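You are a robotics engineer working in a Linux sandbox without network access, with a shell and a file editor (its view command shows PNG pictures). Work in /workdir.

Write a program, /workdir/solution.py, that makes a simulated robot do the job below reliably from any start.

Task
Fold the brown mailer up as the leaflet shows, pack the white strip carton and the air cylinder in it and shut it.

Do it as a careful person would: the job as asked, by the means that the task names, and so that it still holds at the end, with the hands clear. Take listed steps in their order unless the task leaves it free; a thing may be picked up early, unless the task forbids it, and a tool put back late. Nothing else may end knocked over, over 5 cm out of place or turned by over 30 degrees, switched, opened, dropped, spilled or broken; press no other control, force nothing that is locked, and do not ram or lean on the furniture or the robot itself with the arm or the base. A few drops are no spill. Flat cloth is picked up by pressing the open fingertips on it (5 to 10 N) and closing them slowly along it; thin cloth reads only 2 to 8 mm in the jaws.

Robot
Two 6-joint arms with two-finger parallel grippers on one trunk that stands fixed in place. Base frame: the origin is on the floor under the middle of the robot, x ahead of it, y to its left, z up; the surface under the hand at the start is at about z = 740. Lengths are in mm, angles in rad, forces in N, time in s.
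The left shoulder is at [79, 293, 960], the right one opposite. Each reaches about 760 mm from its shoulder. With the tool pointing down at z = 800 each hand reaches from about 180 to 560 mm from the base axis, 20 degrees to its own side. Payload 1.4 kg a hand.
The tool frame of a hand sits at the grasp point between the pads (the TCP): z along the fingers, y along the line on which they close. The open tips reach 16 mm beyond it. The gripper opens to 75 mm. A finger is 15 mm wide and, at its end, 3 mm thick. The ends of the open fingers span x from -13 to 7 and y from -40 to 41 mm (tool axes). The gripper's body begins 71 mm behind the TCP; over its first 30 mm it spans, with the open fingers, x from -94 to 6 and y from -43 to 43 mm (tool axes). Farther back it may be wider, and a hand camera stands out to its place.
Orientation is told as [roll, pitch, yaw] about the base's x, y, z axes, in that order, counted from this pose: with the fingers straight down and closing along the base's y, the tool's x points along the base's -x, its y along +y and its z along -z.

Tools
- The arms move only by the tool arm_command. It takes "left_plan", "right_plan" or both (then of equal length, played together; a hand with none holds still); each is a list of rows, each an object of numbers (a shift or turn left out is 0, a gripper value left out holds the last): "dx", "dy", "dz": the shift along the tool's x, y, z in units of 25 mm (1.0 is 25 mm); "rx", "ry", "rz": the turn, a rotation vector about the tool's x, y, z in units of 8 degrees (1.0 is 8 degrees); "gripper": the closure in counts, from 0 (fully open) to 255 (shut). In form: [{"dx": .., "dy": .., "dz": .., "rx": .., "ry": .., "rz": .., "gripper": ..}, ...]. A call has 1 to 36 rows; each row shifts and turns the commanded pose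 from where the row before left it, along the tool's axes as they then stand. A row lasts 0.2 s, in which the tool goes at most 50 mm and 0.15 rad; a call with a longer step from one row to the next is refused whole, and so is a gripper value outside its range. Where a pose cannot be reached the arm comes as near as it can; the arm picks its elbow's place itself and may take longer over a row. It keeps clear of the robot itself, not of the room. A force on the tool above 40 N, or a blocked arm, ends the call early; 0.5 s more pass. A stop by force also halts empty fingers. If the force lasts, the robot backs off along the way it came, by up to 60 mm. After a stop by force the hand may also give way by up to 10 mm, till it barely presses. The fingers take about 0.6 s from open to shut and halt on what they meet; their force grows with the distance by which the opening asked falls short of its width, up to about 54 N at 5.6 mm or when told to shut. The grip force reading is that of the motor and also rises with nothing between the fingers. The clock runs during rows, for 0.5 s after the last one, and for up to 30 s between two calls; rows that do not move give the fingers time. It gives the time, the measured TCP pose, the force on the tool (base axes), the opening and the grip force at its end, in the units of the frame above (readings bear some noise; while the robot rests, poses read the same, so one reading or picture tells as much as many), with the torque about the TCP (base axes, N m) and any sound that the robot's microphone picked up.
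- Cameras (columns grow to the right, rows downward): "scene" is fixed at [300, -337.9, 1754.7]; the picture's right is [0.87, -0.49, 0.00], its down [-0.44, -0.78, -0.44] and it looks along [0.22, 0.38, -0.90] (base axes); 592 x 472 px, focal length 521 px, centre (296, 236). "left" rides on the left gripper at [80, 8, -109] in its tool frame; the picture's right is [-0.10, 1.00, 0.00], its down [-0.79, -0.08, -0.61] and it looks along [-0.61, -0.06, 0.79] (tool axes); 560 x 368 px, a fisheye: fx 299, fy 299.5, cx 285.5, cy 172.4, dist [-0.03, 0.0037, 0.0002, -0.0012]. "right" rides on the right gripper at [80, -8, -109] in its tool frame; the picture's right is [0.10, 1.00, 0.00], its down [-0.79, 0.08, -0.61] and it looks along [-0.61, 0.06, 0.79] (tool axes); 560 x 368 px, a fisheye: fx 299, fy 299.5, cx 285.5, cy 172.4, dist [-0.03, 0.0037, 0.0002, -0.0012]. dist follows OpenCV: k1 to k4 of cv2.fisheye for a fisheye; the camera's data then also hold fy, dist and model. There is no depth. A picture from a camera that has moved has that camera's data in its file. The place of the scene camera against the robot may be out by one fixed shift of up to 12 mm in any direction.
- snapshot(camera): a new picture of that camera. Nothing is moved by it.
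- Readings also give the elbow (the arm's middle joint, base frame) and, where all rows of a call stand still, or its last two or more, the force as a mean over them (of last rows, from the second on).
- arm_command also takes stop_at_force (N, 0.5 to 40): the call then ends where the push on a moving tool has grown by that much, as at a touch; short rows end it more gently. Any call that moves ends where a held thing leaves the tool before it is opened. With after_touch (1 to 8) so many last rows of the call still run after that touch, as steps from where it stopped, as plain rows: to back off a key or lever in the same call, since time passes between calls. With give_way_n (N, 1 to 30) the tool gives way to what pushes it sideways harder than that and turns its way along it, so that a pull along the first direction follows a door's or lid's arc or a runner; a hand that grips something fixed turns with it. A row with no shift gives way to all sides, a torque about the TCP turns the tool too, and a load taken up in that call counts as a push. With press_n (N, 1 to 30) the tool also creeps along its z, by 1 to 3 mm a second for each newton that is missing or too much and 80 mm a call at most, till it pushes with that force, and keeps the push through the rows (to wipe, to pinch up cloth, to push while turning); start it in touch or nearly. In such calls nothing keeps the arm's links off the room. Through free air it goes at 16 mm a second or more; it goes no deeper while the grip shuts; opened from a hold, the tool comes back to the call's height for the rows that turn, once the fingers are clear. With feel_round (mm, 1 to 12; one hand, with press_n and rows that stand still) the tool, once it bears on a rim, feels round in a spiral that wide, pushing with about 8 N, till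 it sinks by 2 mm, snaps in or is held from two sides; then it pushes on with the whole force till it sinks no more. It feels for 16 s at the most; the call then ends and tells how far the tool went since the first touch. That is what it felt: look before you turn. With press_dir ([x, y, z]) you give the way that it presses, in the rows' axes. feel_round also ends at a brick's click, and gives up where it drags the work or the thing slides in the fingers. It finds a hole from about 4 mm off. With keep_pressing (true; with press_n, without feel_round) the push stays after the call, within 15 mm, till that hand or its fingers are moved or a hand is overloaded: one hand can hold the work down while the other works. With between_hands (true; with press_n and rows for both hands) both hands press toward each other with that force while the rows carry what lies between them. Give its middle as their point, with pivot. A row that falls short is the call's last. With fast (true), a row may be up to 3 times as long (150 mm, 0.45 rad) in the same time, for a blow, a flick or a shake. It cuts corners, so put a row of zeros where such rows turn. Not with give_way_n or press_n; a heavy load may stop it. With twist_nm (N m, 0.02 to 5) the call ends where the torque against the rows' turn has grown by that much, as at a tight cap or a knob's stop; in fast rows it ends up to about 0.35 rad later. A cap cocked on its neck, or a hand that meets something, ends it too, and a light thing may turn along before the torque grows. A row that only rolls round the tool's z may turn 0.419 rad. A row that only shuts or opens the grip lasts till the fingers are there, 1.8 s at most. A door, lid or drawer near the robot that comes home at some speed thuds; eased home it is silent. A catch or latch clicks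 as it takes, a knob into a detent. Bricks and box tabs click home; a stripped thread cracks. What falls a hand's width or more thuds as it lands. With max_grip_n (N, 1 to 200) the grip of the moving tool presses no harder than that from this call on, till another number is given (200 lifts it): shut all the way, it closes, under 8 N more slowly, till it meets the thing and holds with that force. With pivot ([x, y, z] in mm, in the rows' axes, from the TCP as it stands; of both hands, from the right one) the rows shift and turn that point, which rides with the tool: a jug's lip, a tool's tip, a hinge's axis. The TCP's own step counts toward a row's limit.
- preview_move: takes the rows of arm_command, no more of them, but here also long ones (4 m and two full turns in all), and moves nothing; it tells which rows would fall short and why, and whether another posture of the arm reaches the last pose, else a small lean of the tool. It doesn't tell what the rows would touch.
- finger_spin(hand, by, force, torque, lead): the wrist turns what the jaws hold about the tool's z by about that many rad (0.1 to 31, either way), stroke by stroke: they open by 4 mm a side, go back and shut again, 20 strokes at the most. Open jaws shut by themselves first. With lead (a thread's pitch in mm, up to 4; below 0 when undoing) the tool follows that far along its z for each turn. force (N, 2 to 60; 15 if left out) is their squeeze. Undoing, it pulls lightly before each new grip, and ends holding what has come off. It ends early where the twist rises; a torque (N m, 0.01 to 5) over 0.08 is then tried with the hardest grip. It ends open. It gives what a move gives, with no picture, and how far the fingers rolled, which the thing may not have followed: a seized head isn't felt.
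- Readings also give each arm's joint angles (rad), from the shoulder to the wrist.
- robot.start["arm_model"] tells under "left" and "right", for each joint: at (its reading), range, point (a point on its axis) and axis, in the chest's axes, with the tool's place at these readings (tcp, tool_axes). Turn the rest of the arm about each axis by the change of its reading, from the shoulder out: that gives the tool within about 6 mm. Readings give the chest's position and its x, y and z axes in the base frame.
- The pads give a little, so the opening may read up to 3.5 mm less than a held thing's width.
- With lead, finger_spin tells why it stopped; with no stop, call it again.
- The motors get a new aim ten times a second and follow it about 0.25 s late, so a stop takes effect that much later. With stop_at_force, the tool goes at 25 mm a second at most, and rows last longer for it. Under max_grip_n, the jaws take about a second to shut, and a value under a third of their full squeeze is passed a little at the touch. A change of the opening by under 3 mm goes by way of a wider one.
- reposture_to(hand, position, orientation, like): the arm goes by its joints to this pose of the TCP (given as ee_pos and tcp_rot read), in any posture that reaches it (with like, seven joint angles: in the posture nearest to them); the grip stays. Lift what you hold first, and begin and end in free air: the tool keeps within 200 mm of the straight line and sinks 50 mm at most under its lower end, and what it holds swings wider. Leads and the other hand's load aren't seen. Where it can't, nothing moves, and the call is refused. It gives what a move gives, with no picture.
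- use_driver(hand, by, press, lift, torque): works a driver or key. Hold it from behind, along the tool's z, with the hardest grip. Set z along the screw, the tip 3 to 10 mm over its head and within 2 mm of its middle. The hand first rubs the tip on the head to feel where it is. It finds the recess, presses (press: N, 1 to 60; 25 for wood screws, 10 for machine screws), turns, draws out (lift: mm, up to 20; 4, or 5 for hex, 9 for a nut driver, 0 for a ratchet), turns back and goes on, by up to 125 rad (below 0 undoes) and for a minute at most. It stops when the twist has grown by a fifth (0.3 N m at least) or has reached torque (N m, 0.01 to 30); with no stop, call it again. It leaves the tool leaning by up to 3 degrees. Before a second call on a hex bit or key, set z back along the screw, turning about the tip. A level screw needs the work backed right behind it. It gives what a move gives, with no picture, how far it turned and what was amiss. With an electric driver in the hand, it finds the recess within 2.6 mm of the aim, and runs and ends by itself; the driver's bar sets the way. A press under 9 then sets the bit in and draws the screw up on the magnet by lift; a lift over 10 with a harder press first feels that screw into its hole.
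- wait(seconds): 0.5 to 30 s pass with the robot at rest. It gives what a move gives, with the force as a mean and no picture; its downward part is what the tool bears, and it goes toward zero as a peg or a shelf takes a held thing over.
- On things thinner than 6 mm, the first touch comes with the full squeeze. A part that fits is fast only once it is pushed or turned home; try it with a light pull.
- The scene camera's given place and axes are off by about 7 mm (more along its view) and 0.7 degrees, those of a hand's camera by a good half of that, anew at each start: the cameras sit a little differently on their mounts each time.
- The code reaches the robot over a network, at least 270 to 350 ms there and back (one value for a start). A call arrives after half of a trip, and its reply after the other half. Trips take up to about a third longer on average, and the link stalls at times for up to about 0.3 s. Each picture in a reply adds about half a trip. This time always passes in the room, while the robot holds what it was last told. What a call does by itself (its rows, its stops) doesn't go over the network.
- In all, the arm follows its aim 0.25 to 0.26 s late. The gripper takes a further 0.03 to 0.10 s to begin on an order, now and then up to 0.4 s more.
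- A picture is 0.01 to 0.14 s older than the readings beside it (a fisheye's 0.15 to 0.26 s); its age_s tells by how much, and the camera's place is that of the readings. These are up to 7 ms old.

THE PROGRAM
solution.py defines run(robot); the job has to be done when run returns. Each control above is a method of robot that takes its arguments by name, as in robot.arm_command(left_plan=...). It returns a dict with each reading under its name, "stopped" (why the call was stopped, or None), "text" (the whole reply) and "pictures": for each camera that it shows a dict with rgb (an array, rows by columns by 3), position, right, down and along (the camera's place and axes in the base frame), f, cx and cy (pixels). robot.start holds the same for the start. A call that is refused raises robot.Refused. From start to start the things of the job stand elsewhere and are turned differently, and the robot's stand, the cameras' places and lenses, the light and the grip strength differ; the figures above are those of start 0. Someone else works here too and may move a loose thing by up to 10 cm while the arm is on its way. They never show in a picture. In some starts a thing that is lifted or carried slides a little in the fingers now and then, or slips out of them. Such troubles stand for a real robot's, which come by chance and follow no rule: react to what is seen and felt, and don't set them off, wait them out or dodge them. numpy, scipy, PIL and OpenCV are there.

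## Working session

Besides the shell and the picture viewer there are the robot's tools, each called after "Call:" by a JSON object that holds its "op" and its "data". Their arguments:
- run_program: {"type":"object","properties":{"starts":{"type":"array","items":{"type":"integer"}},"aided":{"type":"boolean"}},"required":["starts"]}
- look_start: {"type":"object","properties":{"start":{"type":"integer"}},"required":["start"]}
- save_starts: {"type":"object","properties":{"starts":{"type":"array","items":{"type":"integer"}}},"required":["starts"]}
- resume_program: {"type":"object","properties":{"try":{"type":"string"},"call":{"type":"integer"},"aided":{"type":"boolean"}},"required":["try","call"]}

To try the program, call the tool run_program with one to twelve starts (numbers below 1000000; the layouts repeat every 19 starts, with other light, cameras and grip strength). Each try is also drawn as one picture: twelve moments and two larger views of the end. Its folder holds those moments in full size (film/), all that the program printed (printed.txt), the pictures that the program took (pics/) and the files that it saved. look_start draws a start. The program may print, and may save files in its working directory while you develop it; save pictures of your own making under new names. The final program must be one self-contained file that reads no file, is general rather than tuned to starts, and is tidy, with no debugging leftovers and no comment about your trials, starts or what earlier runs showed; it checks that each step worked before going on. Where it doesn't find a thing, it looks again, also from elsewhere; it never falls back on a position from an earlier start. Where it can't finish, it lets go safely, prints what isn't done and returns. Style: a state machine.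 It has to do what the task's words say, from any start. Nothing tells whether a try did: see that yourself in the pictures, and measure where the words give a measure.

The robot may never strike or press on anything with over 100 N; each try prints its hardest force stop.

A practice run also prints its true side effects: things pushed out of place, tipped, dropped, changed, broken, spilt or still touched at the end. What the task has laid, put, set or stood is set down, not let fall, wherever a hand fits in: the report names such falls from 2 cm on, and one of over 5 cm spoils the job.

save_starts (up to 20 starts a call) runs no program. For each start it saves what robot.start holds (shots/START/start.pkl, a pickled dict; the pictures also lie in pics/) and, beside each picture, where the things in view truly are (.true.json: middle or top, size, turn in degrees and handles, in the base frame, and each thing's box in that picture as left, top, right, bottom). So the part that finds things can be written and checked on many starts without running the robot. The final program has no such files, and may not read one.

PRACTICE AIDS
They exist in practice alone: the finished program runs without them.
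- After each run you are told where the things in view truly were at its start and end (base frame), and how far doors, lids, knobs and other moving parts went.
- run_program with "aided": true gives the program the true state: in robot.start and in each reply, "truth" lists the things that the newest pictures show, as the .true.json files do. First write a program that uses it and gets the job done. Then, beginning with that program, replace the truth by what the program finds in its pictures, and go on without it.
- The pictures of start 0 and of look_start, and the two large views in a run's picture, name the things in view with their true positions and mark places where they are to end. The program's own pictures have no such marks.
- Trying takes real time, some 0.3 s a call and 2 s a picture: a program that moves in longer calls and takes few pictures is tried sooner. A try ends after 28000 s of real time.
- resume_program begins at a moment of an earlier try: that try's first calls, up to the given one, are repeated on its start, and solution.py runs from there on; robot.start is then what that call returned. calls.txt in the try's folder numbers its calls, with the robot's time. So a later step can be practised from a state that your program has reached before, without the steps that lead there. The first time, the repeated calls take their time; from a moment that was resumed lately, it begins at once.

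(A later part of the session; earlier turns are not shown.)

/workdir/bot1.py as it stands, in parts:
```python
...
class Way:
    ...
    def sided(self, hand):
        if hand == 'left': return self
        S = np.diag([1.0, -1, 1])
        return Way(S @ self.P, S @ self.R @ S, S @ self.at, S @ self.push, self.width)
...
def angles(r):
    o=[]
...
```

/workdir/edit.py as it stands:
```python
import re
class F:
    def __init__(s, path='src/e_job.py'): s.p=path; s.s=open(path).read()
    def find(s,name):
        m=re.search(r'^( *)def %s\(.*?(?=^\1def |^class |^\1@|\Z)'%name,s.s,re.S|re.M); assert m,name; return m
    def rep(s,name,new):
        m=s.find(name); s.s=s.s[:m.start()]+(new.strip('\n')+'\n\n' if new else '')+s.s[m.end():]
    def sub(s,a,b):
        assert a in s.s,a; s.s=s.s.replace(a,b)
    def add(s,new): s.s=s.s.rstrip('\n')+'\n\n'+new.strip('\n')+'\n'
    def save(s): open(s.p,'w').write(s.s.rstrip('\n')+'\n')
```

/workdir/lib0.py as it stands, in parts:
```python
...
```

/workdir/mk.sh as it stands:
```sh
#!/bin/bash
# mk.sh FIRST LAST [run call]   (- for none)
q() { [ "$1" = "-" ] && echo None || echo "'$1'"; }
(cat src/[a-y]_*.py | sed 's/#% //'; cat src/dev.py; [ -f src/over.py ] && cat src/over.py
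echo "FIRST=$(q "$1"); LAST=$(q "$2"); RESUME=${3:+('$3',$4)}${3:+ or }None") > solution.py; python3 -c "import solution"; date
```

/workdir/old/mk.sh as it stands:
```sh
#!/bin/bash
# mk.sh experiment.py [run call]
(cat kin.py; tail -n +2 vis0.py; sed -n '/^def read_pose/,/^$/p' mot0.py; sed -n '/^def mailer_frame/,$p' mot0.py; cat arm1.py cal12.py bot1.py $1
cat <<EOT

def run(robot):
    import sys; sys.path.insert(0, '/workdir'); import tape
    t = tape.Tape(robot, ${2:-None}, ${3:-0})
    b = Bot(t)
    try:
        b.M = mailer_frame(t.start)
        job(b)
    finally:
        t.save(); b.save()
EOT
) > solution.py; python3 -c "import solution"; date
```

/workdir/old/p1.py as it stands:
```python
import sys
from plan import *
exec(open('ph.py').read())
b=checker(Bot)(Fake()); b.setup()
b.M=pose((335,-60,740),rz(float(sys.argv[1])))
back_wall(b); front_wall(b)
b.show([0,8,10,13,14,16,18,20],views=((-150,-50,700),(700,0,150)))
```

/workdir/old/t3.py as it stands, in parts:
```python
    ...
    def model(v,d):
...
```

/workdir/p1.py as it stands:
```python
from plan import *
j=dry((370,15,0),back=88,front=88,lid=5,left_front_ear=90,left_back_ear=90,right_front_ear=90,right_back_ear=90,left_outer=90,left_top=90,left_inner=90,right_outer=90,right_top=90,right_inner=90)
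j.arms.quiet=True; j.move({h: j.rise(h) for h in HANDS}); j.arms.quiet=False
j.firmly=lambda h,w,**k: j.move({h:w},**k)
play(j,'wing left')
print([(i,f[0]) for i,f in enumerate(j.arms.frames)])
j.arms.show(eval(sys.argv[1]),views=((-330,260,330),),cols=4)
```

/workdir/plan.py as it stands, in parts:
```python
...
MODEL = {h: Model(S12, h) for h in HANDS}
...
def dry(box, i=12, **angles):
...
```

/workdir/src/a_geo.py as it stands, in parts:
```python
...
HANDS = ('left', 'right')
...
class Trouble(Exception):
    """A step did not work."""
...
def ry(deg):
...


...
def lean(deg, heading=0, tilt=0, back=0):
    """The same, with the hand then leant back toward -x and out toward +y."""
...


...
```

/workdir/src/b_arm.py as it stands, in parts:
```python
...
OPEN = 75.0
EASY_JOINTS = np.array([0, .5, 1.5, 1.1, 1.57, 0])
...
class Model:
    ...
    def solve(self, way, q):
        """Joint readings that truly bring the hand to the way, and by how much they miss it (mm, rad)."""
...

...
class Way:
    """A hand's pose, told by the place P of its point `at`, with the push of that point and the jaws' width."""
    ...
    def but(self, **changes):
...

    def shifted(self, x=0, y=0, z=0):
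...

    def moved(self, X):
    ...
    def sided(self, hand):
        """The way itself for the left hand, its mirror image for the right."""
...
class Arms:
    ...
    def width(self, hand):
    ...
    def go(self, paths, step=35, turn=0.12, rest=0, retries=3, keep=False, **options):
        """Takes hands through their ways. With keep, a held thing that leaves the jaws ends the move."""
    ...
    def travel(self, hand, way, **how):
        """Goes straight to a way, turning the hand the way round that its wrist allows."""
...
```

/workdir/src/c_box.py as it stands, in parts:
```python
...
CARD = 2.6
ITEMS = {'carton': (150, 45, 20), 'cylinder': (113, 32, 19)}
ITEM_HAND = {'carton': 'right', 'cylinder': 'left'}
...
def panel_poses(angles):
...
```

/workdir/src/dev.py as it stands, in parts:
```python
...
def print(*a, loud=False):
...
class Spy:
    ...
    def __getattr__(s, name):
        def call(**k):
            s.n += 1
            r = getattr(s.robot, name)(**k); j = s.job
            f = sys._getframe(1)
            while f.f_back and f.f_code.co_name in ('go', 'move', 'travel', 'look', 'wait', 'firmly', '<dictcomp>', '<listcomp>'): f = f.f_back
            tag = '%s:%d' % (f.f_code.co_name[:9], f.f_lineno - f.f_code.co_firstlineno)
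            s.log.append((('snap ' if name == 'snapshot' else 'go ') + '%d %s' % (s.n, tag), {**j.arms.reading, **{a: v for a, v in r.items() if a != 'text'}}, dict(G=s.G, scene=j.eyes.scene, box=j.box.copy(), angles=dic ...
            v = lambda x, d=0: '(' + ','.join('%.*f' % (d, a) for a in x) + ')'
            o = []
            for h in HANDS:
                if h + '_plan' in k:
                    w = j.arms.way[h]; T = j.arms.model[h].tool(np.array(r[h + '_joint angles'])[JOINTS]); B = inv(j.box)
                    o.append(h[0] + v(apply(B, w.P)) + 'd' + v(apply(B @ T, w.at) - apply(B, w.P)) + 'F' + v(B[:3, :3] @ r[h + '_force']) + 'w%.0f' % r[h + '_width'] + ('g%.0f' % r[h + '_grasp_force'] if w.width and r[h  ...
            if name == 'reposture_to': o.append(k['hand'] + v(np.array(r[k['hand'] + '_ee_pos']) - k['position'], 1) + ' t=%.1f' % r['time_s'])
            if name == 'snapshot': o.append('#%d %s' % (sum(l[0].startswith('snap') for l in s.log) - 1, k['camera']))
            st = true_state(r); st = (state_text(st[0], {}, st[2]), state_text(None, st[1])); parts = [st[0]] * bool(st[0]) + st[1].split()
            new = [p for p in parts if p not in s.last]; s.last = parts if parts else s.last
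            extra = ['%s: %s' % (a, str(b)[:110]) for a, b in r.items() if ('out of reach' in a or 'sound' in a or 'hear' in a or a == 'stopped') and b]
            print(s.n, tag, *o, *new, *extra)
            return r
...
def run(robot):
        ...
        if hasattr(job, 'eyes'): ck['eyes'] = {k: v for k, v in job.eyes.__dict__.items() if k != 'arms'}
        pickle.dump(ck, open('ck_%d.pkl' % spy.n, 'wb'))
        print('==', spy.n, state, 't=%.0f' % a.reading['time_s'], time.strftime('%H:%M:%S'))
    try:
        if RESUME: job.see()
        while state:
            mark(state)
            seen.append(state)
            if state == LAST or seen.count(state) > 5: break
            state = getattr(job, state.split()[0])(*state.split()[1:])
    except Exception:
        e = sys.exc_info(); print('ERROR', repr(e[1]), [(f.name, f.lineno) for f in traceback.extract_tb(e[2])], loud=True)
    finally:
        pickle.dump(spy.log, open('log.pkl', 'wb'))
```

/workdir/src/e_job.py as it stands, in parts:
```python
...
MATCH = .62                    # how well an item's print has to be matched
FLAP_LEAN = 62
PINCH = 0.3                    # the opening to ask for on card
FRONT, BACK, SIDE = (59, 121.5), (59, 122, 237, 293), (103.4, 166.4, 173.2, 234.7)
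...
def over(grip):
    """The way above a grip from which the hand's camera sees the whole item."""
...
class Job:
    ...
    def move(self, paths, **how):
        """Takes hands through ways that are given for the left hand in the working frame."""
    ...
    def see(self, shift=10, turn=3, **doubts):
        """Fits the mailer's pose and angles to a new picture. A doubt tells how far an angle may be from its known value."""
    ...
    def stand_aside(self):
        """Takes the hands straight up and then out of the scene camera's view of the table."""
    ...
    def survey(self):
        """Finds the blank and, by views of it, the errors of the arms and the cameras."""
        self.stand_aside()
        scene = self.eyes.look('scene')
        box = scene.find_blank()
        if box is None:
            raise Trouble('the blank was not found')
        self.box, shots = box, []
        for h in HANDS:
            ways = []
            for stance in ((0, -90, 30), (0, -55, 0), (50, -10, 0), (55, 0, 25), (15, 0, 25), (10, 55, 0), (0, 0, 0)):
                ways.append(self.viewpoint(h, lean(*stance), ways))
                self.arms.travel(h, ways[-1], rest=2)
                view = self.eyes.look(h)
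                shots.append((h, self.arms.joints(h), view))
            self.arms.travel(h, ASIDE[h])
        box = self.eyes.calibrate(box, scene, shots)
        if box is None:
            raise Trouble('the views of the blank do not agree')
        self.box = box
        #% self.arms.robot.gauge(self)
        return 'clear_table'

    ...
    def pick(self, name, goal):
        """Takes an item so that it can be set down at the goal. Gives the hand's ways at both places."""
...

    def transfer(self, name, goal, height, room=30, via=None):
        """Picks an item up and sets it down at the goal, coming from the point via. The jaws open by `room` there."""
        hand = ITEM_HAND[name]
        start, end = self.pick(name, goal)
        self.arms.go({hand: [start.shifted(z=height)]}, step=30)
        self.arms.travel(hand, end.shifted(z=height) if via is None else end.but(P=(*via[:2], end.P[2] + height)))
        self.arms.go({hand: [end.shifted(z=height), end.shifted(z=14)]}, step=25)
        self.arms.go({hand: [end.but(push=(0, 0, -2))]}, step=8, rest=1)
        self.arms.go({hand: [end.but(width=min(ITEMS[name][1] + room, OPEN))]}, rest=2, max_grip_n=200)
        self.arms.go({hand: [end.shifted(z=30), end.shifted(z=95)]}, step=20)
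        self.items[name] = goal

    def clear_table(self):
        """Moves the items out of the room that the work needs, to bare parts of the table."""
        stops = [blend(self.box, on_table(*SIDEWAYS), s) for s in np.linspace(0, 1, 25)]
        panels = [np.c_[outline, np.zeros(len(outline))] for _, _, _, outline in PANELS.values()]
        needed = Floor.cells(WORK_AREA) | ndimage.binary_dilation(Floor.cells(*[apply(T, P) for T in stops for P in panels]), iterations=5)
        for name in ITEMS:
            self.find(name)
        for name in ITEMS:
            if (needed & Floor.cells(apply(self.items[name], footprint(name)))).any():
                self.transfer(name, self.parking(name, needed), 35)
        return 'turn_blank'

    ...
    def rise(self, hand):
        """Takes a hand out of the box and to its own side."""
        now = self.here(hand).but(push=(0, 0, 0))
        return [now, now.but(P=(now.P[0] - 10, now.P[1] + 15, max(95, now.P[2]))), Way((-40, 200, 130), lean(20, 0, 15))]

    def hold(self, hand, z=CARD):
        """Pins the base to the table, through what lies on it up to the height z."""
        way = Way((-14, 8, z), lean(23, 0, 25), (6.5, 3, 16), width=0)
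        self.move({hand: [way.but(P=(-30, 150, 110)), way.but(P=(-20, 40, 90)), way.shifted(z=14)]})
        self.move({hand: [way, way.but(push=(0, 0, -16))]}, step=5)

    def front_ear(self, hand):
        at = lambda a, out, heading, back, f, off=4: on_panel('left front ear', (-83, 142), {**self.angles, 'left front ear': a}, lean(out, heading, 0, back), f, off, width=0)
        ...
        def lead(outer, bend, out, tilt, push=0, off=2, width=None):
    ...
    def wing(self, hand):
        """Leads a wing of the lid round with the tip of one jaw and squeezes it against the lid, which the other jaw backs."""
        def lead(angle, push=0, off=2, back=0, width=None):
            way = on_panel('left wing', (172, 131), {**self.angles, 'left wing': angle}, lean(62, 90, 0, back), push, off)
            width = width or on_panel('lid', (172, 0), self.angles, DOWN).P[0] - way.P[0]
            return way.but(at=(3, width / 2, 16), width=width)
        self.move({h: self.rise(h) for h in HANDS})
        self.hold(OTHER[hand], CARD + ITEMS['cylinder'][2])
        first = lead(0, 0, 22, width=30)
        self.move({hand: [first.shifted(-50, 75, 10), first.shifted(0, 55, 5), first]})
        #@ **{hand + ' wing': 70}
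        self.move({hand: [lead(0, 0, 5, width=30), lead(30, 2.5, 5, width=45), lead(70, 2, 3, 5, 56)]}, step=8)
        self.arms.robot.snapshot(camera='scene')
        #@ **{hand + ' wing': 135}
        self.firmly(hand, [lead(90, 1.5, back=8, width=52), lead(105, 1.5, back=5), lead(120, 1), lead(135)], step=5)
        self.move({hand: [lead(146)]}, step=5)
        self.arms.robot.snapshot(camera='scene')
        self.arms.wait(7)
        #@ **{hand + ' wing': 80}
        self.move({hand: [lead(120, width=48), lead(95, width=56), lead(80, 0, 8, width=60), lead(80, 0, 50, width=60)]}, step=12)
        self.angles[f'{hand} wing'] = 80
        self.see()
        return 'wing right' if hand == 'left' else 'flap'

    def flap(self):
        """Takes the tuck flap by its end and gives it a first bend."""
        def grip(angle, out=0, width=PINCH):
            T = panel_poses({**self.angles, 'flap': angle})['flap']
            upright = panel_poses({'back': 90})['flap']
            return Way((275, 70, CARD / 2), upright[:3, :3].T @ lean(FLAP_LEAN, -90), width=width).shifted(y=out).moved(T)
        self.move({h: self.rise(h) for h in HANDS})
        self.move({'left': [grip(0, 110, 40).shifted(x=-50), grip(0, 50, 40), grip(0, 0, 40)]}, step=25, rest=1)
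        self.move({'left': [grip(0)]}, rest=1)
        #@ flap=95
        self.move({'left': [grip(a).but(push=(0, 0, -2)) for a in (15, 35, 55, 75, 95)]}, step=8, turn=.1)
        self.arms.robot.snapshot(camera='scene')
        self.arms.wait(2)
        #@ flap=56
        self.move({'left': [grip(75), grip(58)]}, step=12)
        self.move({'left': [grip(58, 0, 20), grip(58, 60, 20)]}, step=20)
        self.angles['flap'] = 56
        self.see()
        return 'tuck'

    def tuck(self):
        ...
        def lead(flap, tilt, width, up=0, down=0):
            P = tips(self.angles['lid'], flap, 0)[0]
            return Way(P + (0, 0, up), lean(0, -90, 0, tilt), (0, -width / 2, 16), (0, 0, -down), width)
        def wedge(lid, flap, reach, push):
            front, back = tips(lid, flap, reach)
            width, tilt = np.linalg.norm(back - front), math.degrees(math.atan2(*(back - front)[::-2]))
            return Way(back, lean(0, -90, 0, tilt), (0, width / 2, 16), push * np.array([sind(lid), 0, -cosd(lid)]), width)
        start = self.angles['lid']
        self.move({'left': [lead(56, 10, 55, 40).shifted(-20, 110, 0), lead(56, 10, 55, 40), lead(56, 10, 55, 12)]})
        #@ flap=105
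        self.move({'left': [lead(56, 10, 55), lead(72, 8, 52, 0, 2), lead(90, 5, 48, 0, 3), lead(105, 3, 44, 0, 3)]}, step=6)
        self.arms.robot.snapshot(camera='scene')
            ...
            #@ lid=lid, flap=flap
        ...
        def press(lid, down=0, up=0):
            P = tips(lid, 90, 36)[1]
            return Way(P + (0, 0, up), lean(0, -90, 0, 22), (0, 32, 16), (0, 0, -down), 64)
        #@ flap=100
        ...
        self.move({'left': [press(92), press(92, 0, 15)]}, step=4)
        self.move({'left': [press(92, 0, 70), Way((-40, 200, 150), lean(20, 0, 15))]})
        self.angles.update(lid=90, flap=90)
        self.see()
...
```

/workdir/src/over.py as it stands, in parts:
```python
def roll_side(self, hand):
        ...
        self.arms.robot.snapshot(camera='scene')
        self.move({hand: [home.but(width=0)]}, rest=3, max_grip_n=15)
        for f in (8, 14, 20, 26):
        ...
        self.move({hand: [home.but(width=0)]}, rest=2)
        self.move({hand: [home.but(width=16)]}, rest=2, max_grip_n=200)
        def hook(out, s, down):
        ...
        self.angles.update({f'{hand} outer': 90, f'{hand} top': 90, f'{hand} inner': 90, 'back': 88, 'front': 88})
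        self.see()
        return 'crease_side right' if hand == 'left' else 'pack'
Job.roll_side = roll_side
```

View /workdir/pics/m.png

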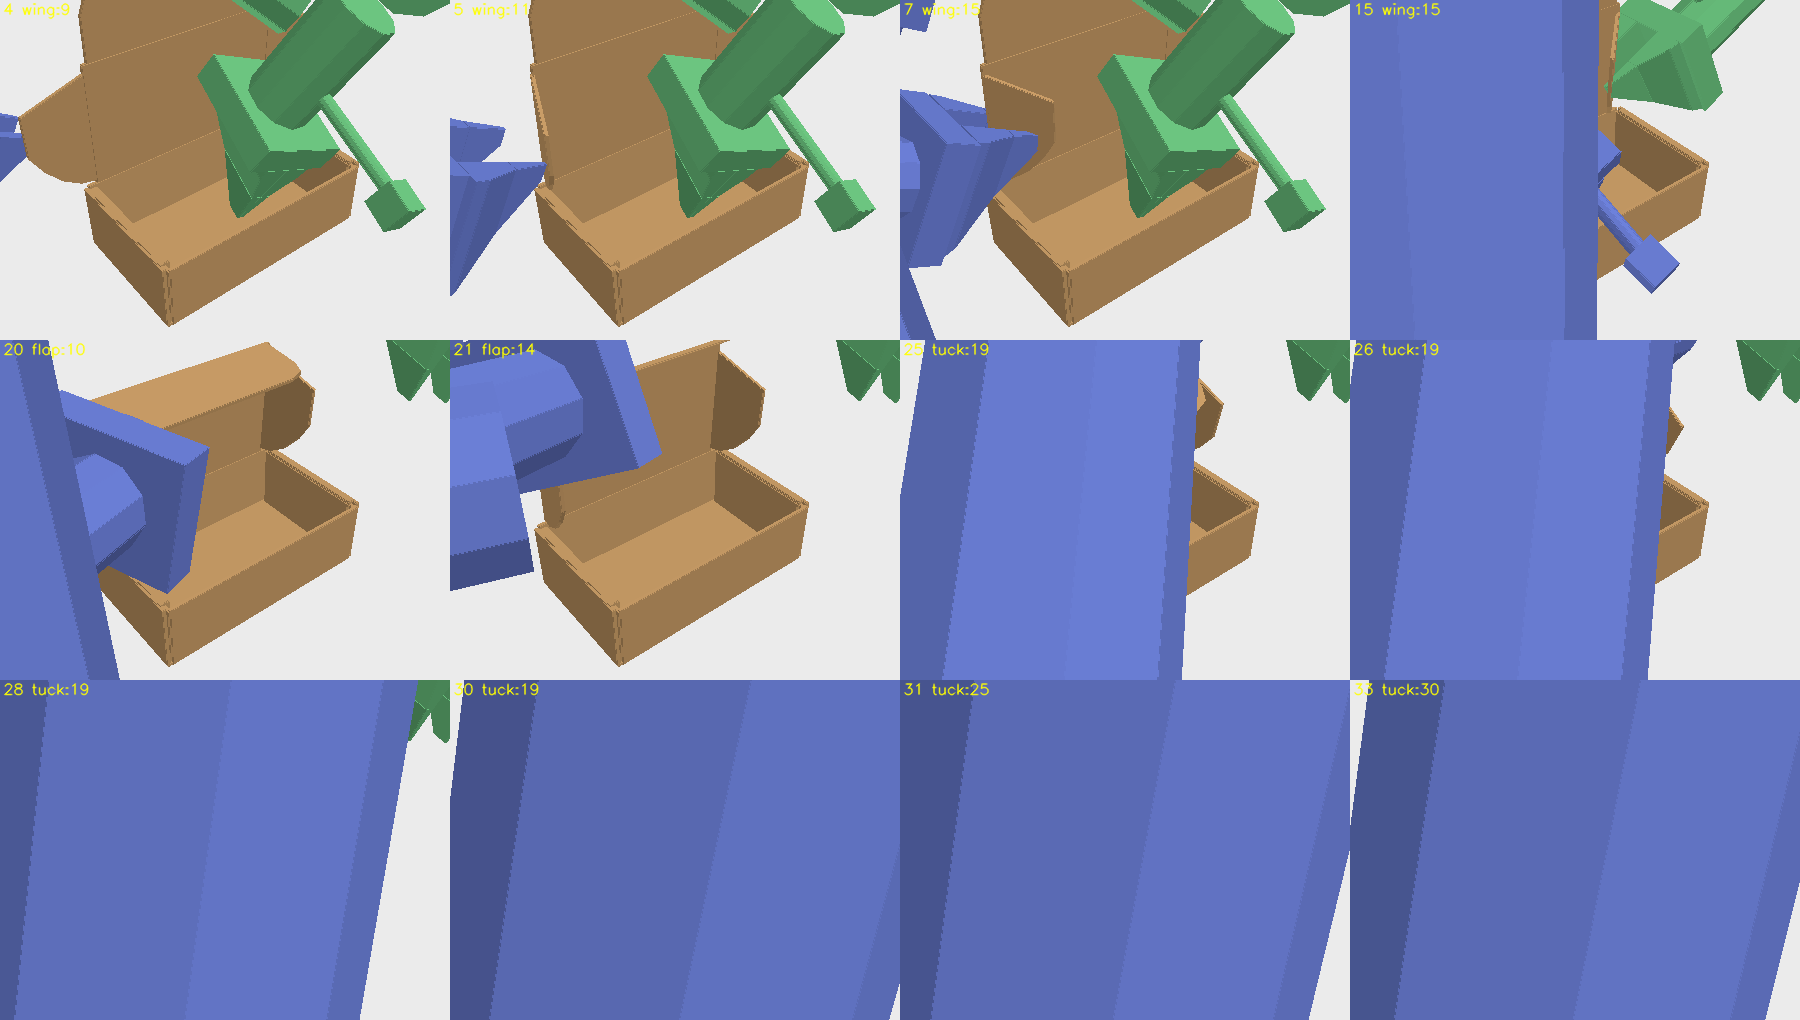

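```bash
cd /workdir; cat > p2.py <<'E'
from plan import *
j=dry((370,15,0),back=88,front=88,lid=5)
def marg(h,w):
    m=j.arms.model[h]; q,miss=m.solve(w.sided(h).moved(j.box),EASY_JOINTS); s=np.minimum(q-m.chain.lo,m.chain.hi-q); return 'q%d=%.2f'%(s.argmin()+1,s.min())+('!%.0f'%np.degrees(miss[1]) if miss[1]>.02 else '')
print(np.degrees(MODEL['left'].chain.lo),np.degrees(MODEL['left'].chain.hi))
for h in HANDS:
  for L in (45,55,62,70,80,90):
   for hd in (-90,90):
    def grip(angle, out=0):
            T = panel_poses({**j.angles, 'flap': angle})['flap']
            upright = panel_poses({'back': 90})['flap']
            return Way((275, 70, CARD / 2), upright[:3, :3].T @ lean(L, hd)).shifted(y=out).moved(T)
    print(h,L,hd,[marg(h,grip(a)) for a in (0,30,60,80,95,110)])
for h in HANDS:
  for L in (0,15,25,35):
    print(h,L,[marg(h,Way((x,y,z),ry(-t)@lean(L,-90))) for y in (0,) for x,z,t in ((20,240,10),(20,200,10),(20,165,3),(0,140,12),(-20,110,28),(-20,66,22))])
E
python3 p2.py
```

```text
[-148.  -88.    2.  -88.    2. -118.] [173. 118. 175.  88. 178. 118.]
left 45 -90 ['q4=0.66', 'q3=0.78', 'q3=0.27', 'q4=0.03!3', 'q4=0.03!16', 'q4=0.03!29']
left 45 90 ['q6=0.28', 'q6=0.29', 'q3=0.34', 'q4=0.03!2', 'q4=0.03!13', 'q4=0.03!22']
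left 55 -90 ['q5=0.63', 'q3=0.73', 'q3=0.26', 'q4=0.03!3', 'q4=0.03!14', 'q6=0.03!24']
left 55 90 ['q6=0.30', 'q6=0.32', 'q6=0.39', 'q4=0.03', 'q4=0.03!9', 'q4=0.03!17']
left 62 -90 ['q5=0.50', 'q5=0.63', 'q3=0.27', 'q4=0.03!3', 'q4=0.03!12', 'q6=0.03!20']
left 62 90 ['q6=0.30', 'q6=0.32', 'q6=0.40', 'q4=0.03', 'q4=0.03!7', 'q4=0.03!13']
left 70 -90 ['q5=0.36', 'q5=0.45', 'q3=0.31', 'q4=0.03!2', 'q4=0.03!9', 'q6=0.03!28']
left 70 90 ['q6=0.26', 'q6=0.30', 'q6=0.39', 'q4=0.08', 'q4=0.03!4', 'q4=0.03!9']
left 80 -90 ['q5=0.18', 'q5=0.24', 'q5=0.29', 'q4=0.03!1', 'q4=0.03!5', 'q6=0.03!18']
left 80 90 ['q6=0.08', 'q6=0.19', 'q5=0.21', 'q4=0.14', 'q4=0.03!1', 'q4=0.03!4']
left 90 -90 ['q5=0.06', 'q5=0.07', 'q4=0.05', 'q4=0.03', 'q6=0.03!8', 'q6=0.03!8']
left 90 90 ['q6=0.03!4', 'q6=0.03!2', 'q6=0.03', 'q5=0.05', 'q5=0.05', 'q5=0.05']
right 45 -90 ['q4=0.71', 'q3=0.82', 'q3=0.33', 'q4=0.03!2', 'q4=0.03!15', 'q4=0.03!28']
right 45 90 ['q6=0.17', 'q6=0.20', 'q6=0.32', 'q4=0.03!2', 'q4=0.03!12', 'q4=0.03!22']
right 55 -90 ['q5=0.66', 'q3=0.75', 'q3=0.30', 'q4=0.03!3', 'q4=0.03!14', 'q4=0.03!24']
right 55 90 ['q6=0.16', 'q6=0.21', 'q6=0.34', 'q4=0.03', 'q4=0.03!9', 'q4=0.03!17']
right 62 -90 ['q5=0.54', 'q5=0.71', 'q3=0.31', 'q4=0.03!3', 'q4=0.03!12', 'q6=0.03!20']
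right 62 90 ['q6=0.14', 'q6=0.20', 'q6=0.34', 'q4=0.03', 'q4=0.03!7', 'q4=0.03!13']
right 70 -90 ['q5=0.40', 'q5=0.53', 'q3=0.34', 'q4=0.03!2', 'q4=0.03!9', 'q6=0.03!32']
right 70 90 ['q6=0.06', 'q6=0.16', 'q6=0.32', 'q4=0.07', 'q4=0.03!4', 'q4=0.03!9']
right 80 -90 ['q5=0.24', 'q5=0.33', 'q4=0.35', 'q4=0.03!2', 'q4=0.03!6', 'q6=0.03!22']
right 80 90 ['q6=0.03!3', 'q6=0.03', 'q6=0.25', 'q4=0.13', 'q4=0.03!1', 'q4=0.03!4']
right 90 -90 ['q5=0.14', 'q5=0.16', 'q4=0.06', 'q4=0.03', 'q6=0.03!13', 'q6=0.03!13']
right 90 90 ['q6=0.03!8', 'q6=0.03!5', 'q6=0.03', 'q4=0.13', 'q5=0.13', 'q5=0.13']
left 0 ['q4=0.03', 'q4=0.22', 'q4=0.19', 'q4=0.52', 'q4=0.94', 'q4=0.98']
left 15 ['q4=0.36', 'q4=0.52', 'q4=0.50', 'q4=0.82', 'q3=0.98', 'q3=0.99']
left 25 ['q4=0.54', 'q4=0.70', 'q4=0.68', 'q4=1.00', 'q3=0.82', 'q3=0.83']
left 35 ['q4=0.72', 'q4=0.87', 'q4=0.86', 'q3=1.05', 'q3=0.68', 'q3=0.70']
right 0 ['q4=0.03!3', 'q4=0.11', 'q4=0.08', 'q4=0.45', 'q4=0.87', 'q4=0.91']
right 15 ['q4=0.31', 'q4=0.48', 'q4=0.45', 'q4=0.78', 'q3=1.10', 'q3=1.11']
right 25 ['q4=0.52', 'q4=0.68', 'q4=0.66', 'q4=0.98', 'q3=0.92', 'q3=0.94']
right 35 ['q4=0.72', 'q4=0.88', 'q4=0.86', 'q3=1.13', 'q3=0.77', 'q3=0.79']
```

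```bash
cd /workdir; python3 - <<'E'
from edit import F
f=F()
f.rep('hold','''
    def hold(self, hand, z=CARD):
        """Pins the base to the table, through what lies on it up to the height z."""
        way = Way((-14, 8 - z / 3, z), lean(23 - z / 5, 0, 25), (6.5, 3, 16), width=0)
        self.move({hand: [way.but(P=(-45, 150, 110)), way.but(P=(-40, 20, 95)), way.shifted(z=14)]})
        self.move({hand: [way, way.but(push=(0, 0, -16))]}, step=5)
''')
f.sub("FLAP_LEAN = 62\n","")
f.sub("lean(FLAP_LEAN, -90)","lean(62, -90)")
f.sub("""        def grip(angle, out=0, width=PINCH):
            T = panel_poses({**self.angles, 'flap': angle})['flap']""","""        def grip(angle, out=0, width=PINCH):
            T = panel_poses({**self.angles, 'lid': self.angles['lid'] - max(angle - 45, 0) / 5, 'flap': angle})['flap']""")
f.sub("(15, 35, 55, 75, 95)","(15, 35, 55, 70, 84)")
f.sub("#@ flap=95","#@ flap=84, lid=-3")
f.sub("#@ flap=56","#@ flap=50, lid=5")
f.sub("[grip(75), grip(58)]","[grip(68), grip(52)]")
f.sub("[grip(58, 0, 20), grip(58, 60, 20)]","[grip(52, 0, 20), grip(52, 60, 20)]")
f.sub("self.angles['flap'] = 56","self.angles['flap'] = 50")
f.sub("lean(0, -90, 0, tilt)","ry(-tilt) @ lean(20, -90)")
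f.sub("lean(0, -90, 0, 22)","ry(-22) @ lean(20, -90)")
f.sub("(0, -width / 2, 16), (0, 0, -down), width)","(5, -width / 2, 16), (0, 0, -down), width)")
f.sub("(0, width / 2, 16), push *","(5, width / 2, 16), push *")
f.sub("(0, 32, 16), (0, 0, -down), 64)","(5, 32, 16), (0, 0, -down), 64)")
f.sub("[lead(56, 10, 55, 40).shifted(-20, 110, 0), lead(56, 10, 55, 40), lead(56, 10, 55, 12)]","[lead(50, 10, 55, 40).shifted(-20, 130, 0), lead(50, 10, 55, 40), lead(50, 10, 55, 12)]")
f.sub("[lead(56, 10, 55), lead(72","[lead(50, 10, 55), lead(72")
f.sub("lean(62, 90, 0, back)","lean(60, 88 - back, 0)")
f.sub("(172, 131), {**self.angles, 'left wing': angle}, lean(60, 88 - back, 0), push, off)","(172, 131), {**self.angles, 'left wing': angle}, lean(60, 88), push, off)")
f.sub("def lead(angle, push=0, off=2, back=0, width=None)","def lead(angle, push=0, off=2, width=None)")
f.sub("lead(70, 2, 3, 5, 56)","lead(70, 2, 3, 56)")
f.sub("lead(90, 1.5, back=8, width=52), lead(105, 1.5, back=5)","lead(90, 1.5, width=52), lead(105, 1.5)")
f.sub("now.but(P=(now.P[0] - 10, now.P[1] + 15, max(95, now.P[2]))), Way((-40, 200, 130), lean(20, 0, 15))]","now.but(P=(now.P[0] - 25, now.P[1] + 12, max(95, now.P[2]))), Way((-45, 200, 130), lean(20, 0, 15))]")
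f.save()
E
sed -i 's/views=((-330,260,330),)/views=((-150,-480,130),)/' p1.py; python3 p1.py '[7,11,15,19,20,23,24,25,26,28,30,32]' | grep -v "^\["
```

```text
== wing left 4
 6  20.3 <lambda>:0   l-box=4(finger-/left wing)
 7  21.6 wing:15      l-box=2(finger-/lid)
== wing right 32
14  52.5 <lambda>:0   r-box=4(finger+/lid) r-q6=0.16
15  53.8 wing:15      r-box=2(finger+/lid) r-q6=0.14
16  64.1 wing:19      r-q6=0.14
== flap 64
20  79.9 flap:10      l-q4=0.03
21  84.0 flap:14      l-q4=0.03
== tuck 86
```

View /workdir/pics/m.png

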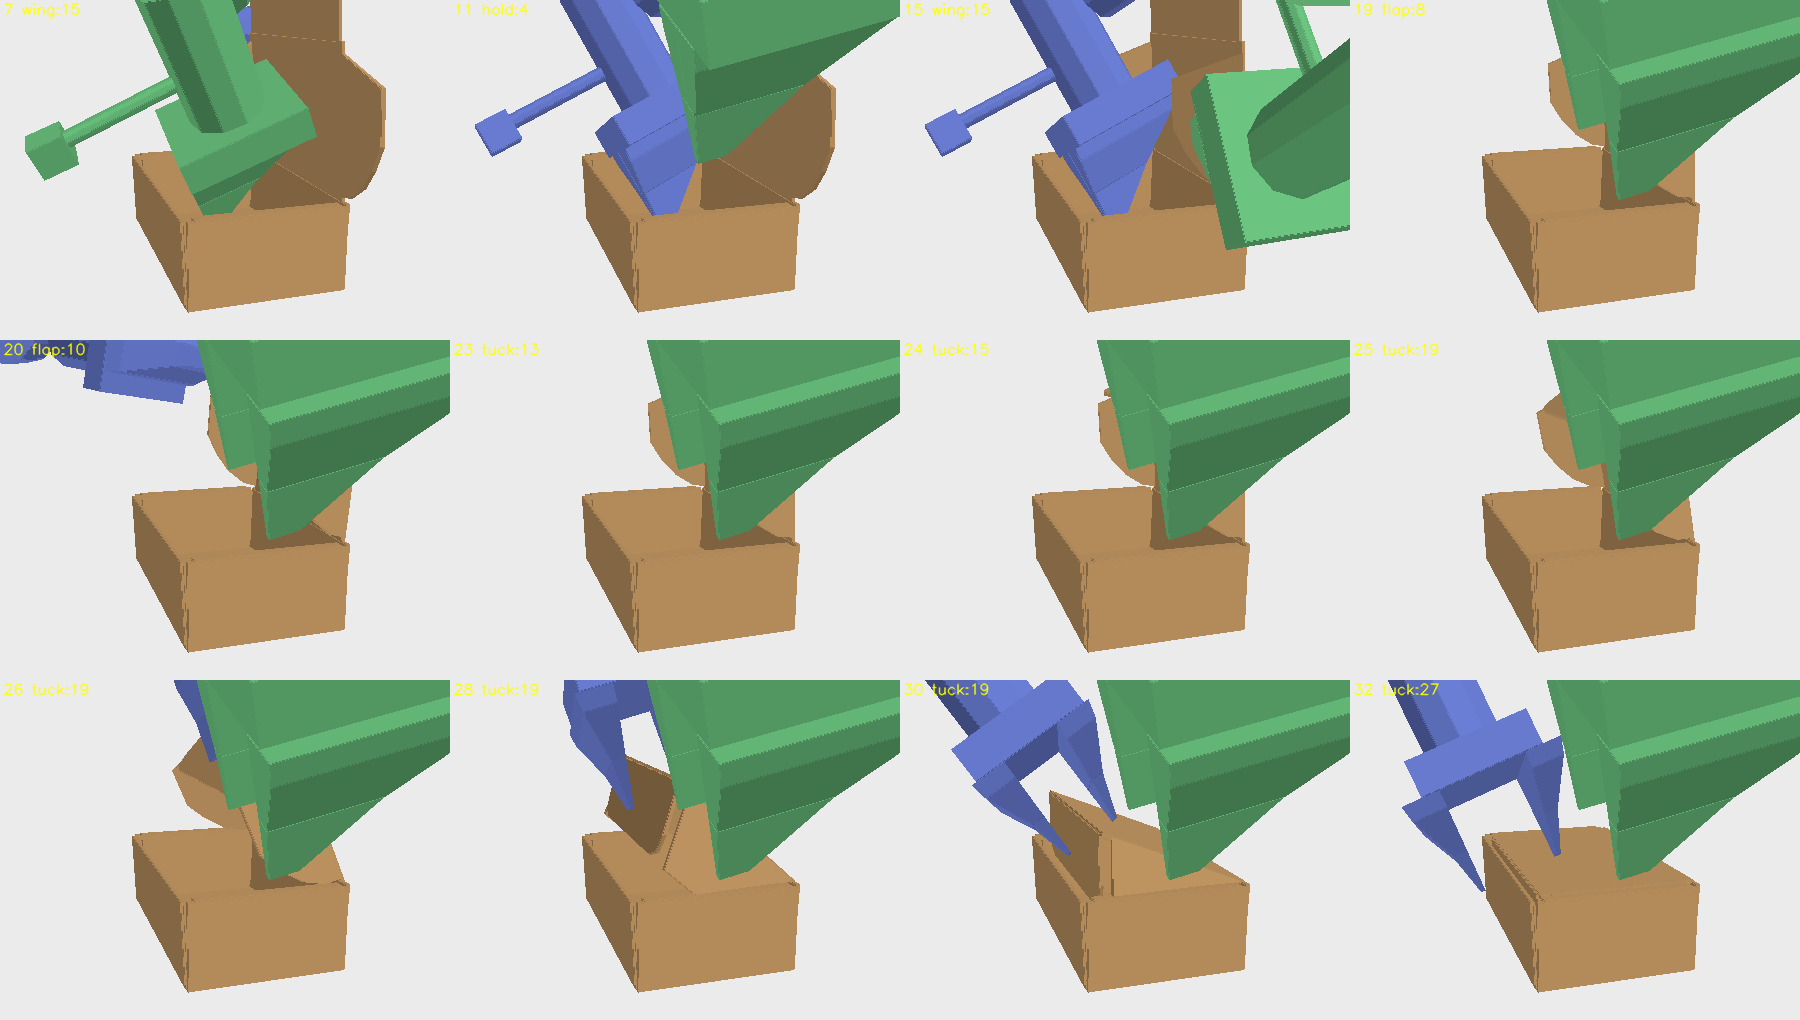

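```bash
cd /workdir; python3 - <<'E'
from edit import F
f=F()
f.rep('transfer','''
    def transfer(self, name, goal, height, room=30, via=None):
        """Picks an item up and sets it down at the goal, coming from the point via. The jaws open by `room` there."""
        hand = ITEM_HAND[name]
        for _ in range(6):
            start, end = self.pick(name, goal)
            try:
                self.arms.go({hand: [start.shifted(z=height)]}, step=30, keep=True)
                self.arms.travel(hand, end.shifted(z=height) if via is None else end.but(P=(*via[:2], end.P[2] + height)), keep=True)
                self.arms.go({hand: [end.shifted(z=height), end.shifted(z=14)]}, step=25, keep=True)
                if self.arms.width(hand) > ITEMS[name][1] - 6:
                    break
            except Slip:
                pass
            self.arms.go({hand: [self.arms.way[hand].shifted(z=20)]}, max_grip_n=200)
            self.find(name)
        else:
            raise Trouble(f'the {name} keeps slipping out of the jaws')
        self.arms.go({hand: [end.but(push=(0, 0, -2))]}, step=8, rest=1)
        self.arms.go({hand: [end.but(width=min(ITEMS[name][1] + room, OPEN))]}, rest=2, max_grip_n=200)
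        self.arms.go({hand: [end.shifted(z=30), end.shifted(z=95)]}, step=20)
        self.items[name] = goal
''')
f.sub("""        self.move({'left': [press(92, 0, 70), Way((-40, 200, 150), lean(20, 0, 15))]})
""","""        self.stand_aside()
""")
f.save()
f=F('src/dev.py')
f.sub("seen.count(state) > 5","seen.count(state) > 8")
f.sub("'hear' in a or","'hear' in a or a != 'text' and isinstance(b, str) and 'click' in b or")
f.sub("'firmly', '<dictcomp>'","'firmly', 'recover', '<dictcomp>'")
f.save()
s=open('src/over.py').read()
a=s.index("        self.move({hand: [home.but(width=0)]}, rest=3, max"); b=s.index("        self.move({hand: [home.but(width=16)]}")
s=s[:a]+"        if hand == 'left':\n"+''.join('    '+l+'\n' for l in s[a:b].splitlines())+s[b:]
s=s.replace("""        self.see()
""","""        self.see(**{f'{hand}_outer': 25})
        if self.angles[f'{hand} outer'] < 75:
            raise Trouble('not latched')
""")
open('src/over.py','w').write(s)
E
tail -32 src/over.py | head -14; ./mk.sh - -
```

```text
        self.move({hand: [first.shifted(y=25, z=70), first]})
        self.move({hand: [lead(outer, 60, 58, 12, 0, 2, 50), lead(45, 70, 54, 14, 1.5, 2, 52), lead(70, 82, 46, 18, 2.2, 2, 54), lead(86, 95, 36, 22, 2.6, 2, 52)]}, step=9)
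        self.firmly(hand, [lead(90, bend, out, tilt).but(push=(0, -1.5, -down)) for bend, out, tilt, down in
                           ((100, 33, 23, 2.5), (112, 28, 25, 3), (124, 23, 27, 3), (136, 18, 28, 2.5), (148, 13, 28, 2), (160, 8, 28, 1), (172, 3, 28, 0))], step=4)
        home = Way((x, 100, 32), lean(0, 0, 28), width=3)
        self.move({hand: [home]}, rest=3)
        self.arms.robot.snapshot(camera='scene')
        if hand == 'left':
            self.move({hand: [home.but(width=0)]}, rest=3, max_grip_n=15)
            for f in (8, 14, 20, 26):
                self.move({hand: [home.but(width=0, push=(0, 0, -f))]}, rest=2)
            self.arms.robot.snapshot(camera='scene')
            self.move({hand: [home.but(width=0)]}, rest=2)
        self.move({hand: [home.but(width=16)]}, rest=2, max_grip_n=200)
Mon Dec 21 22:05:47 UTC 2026
```

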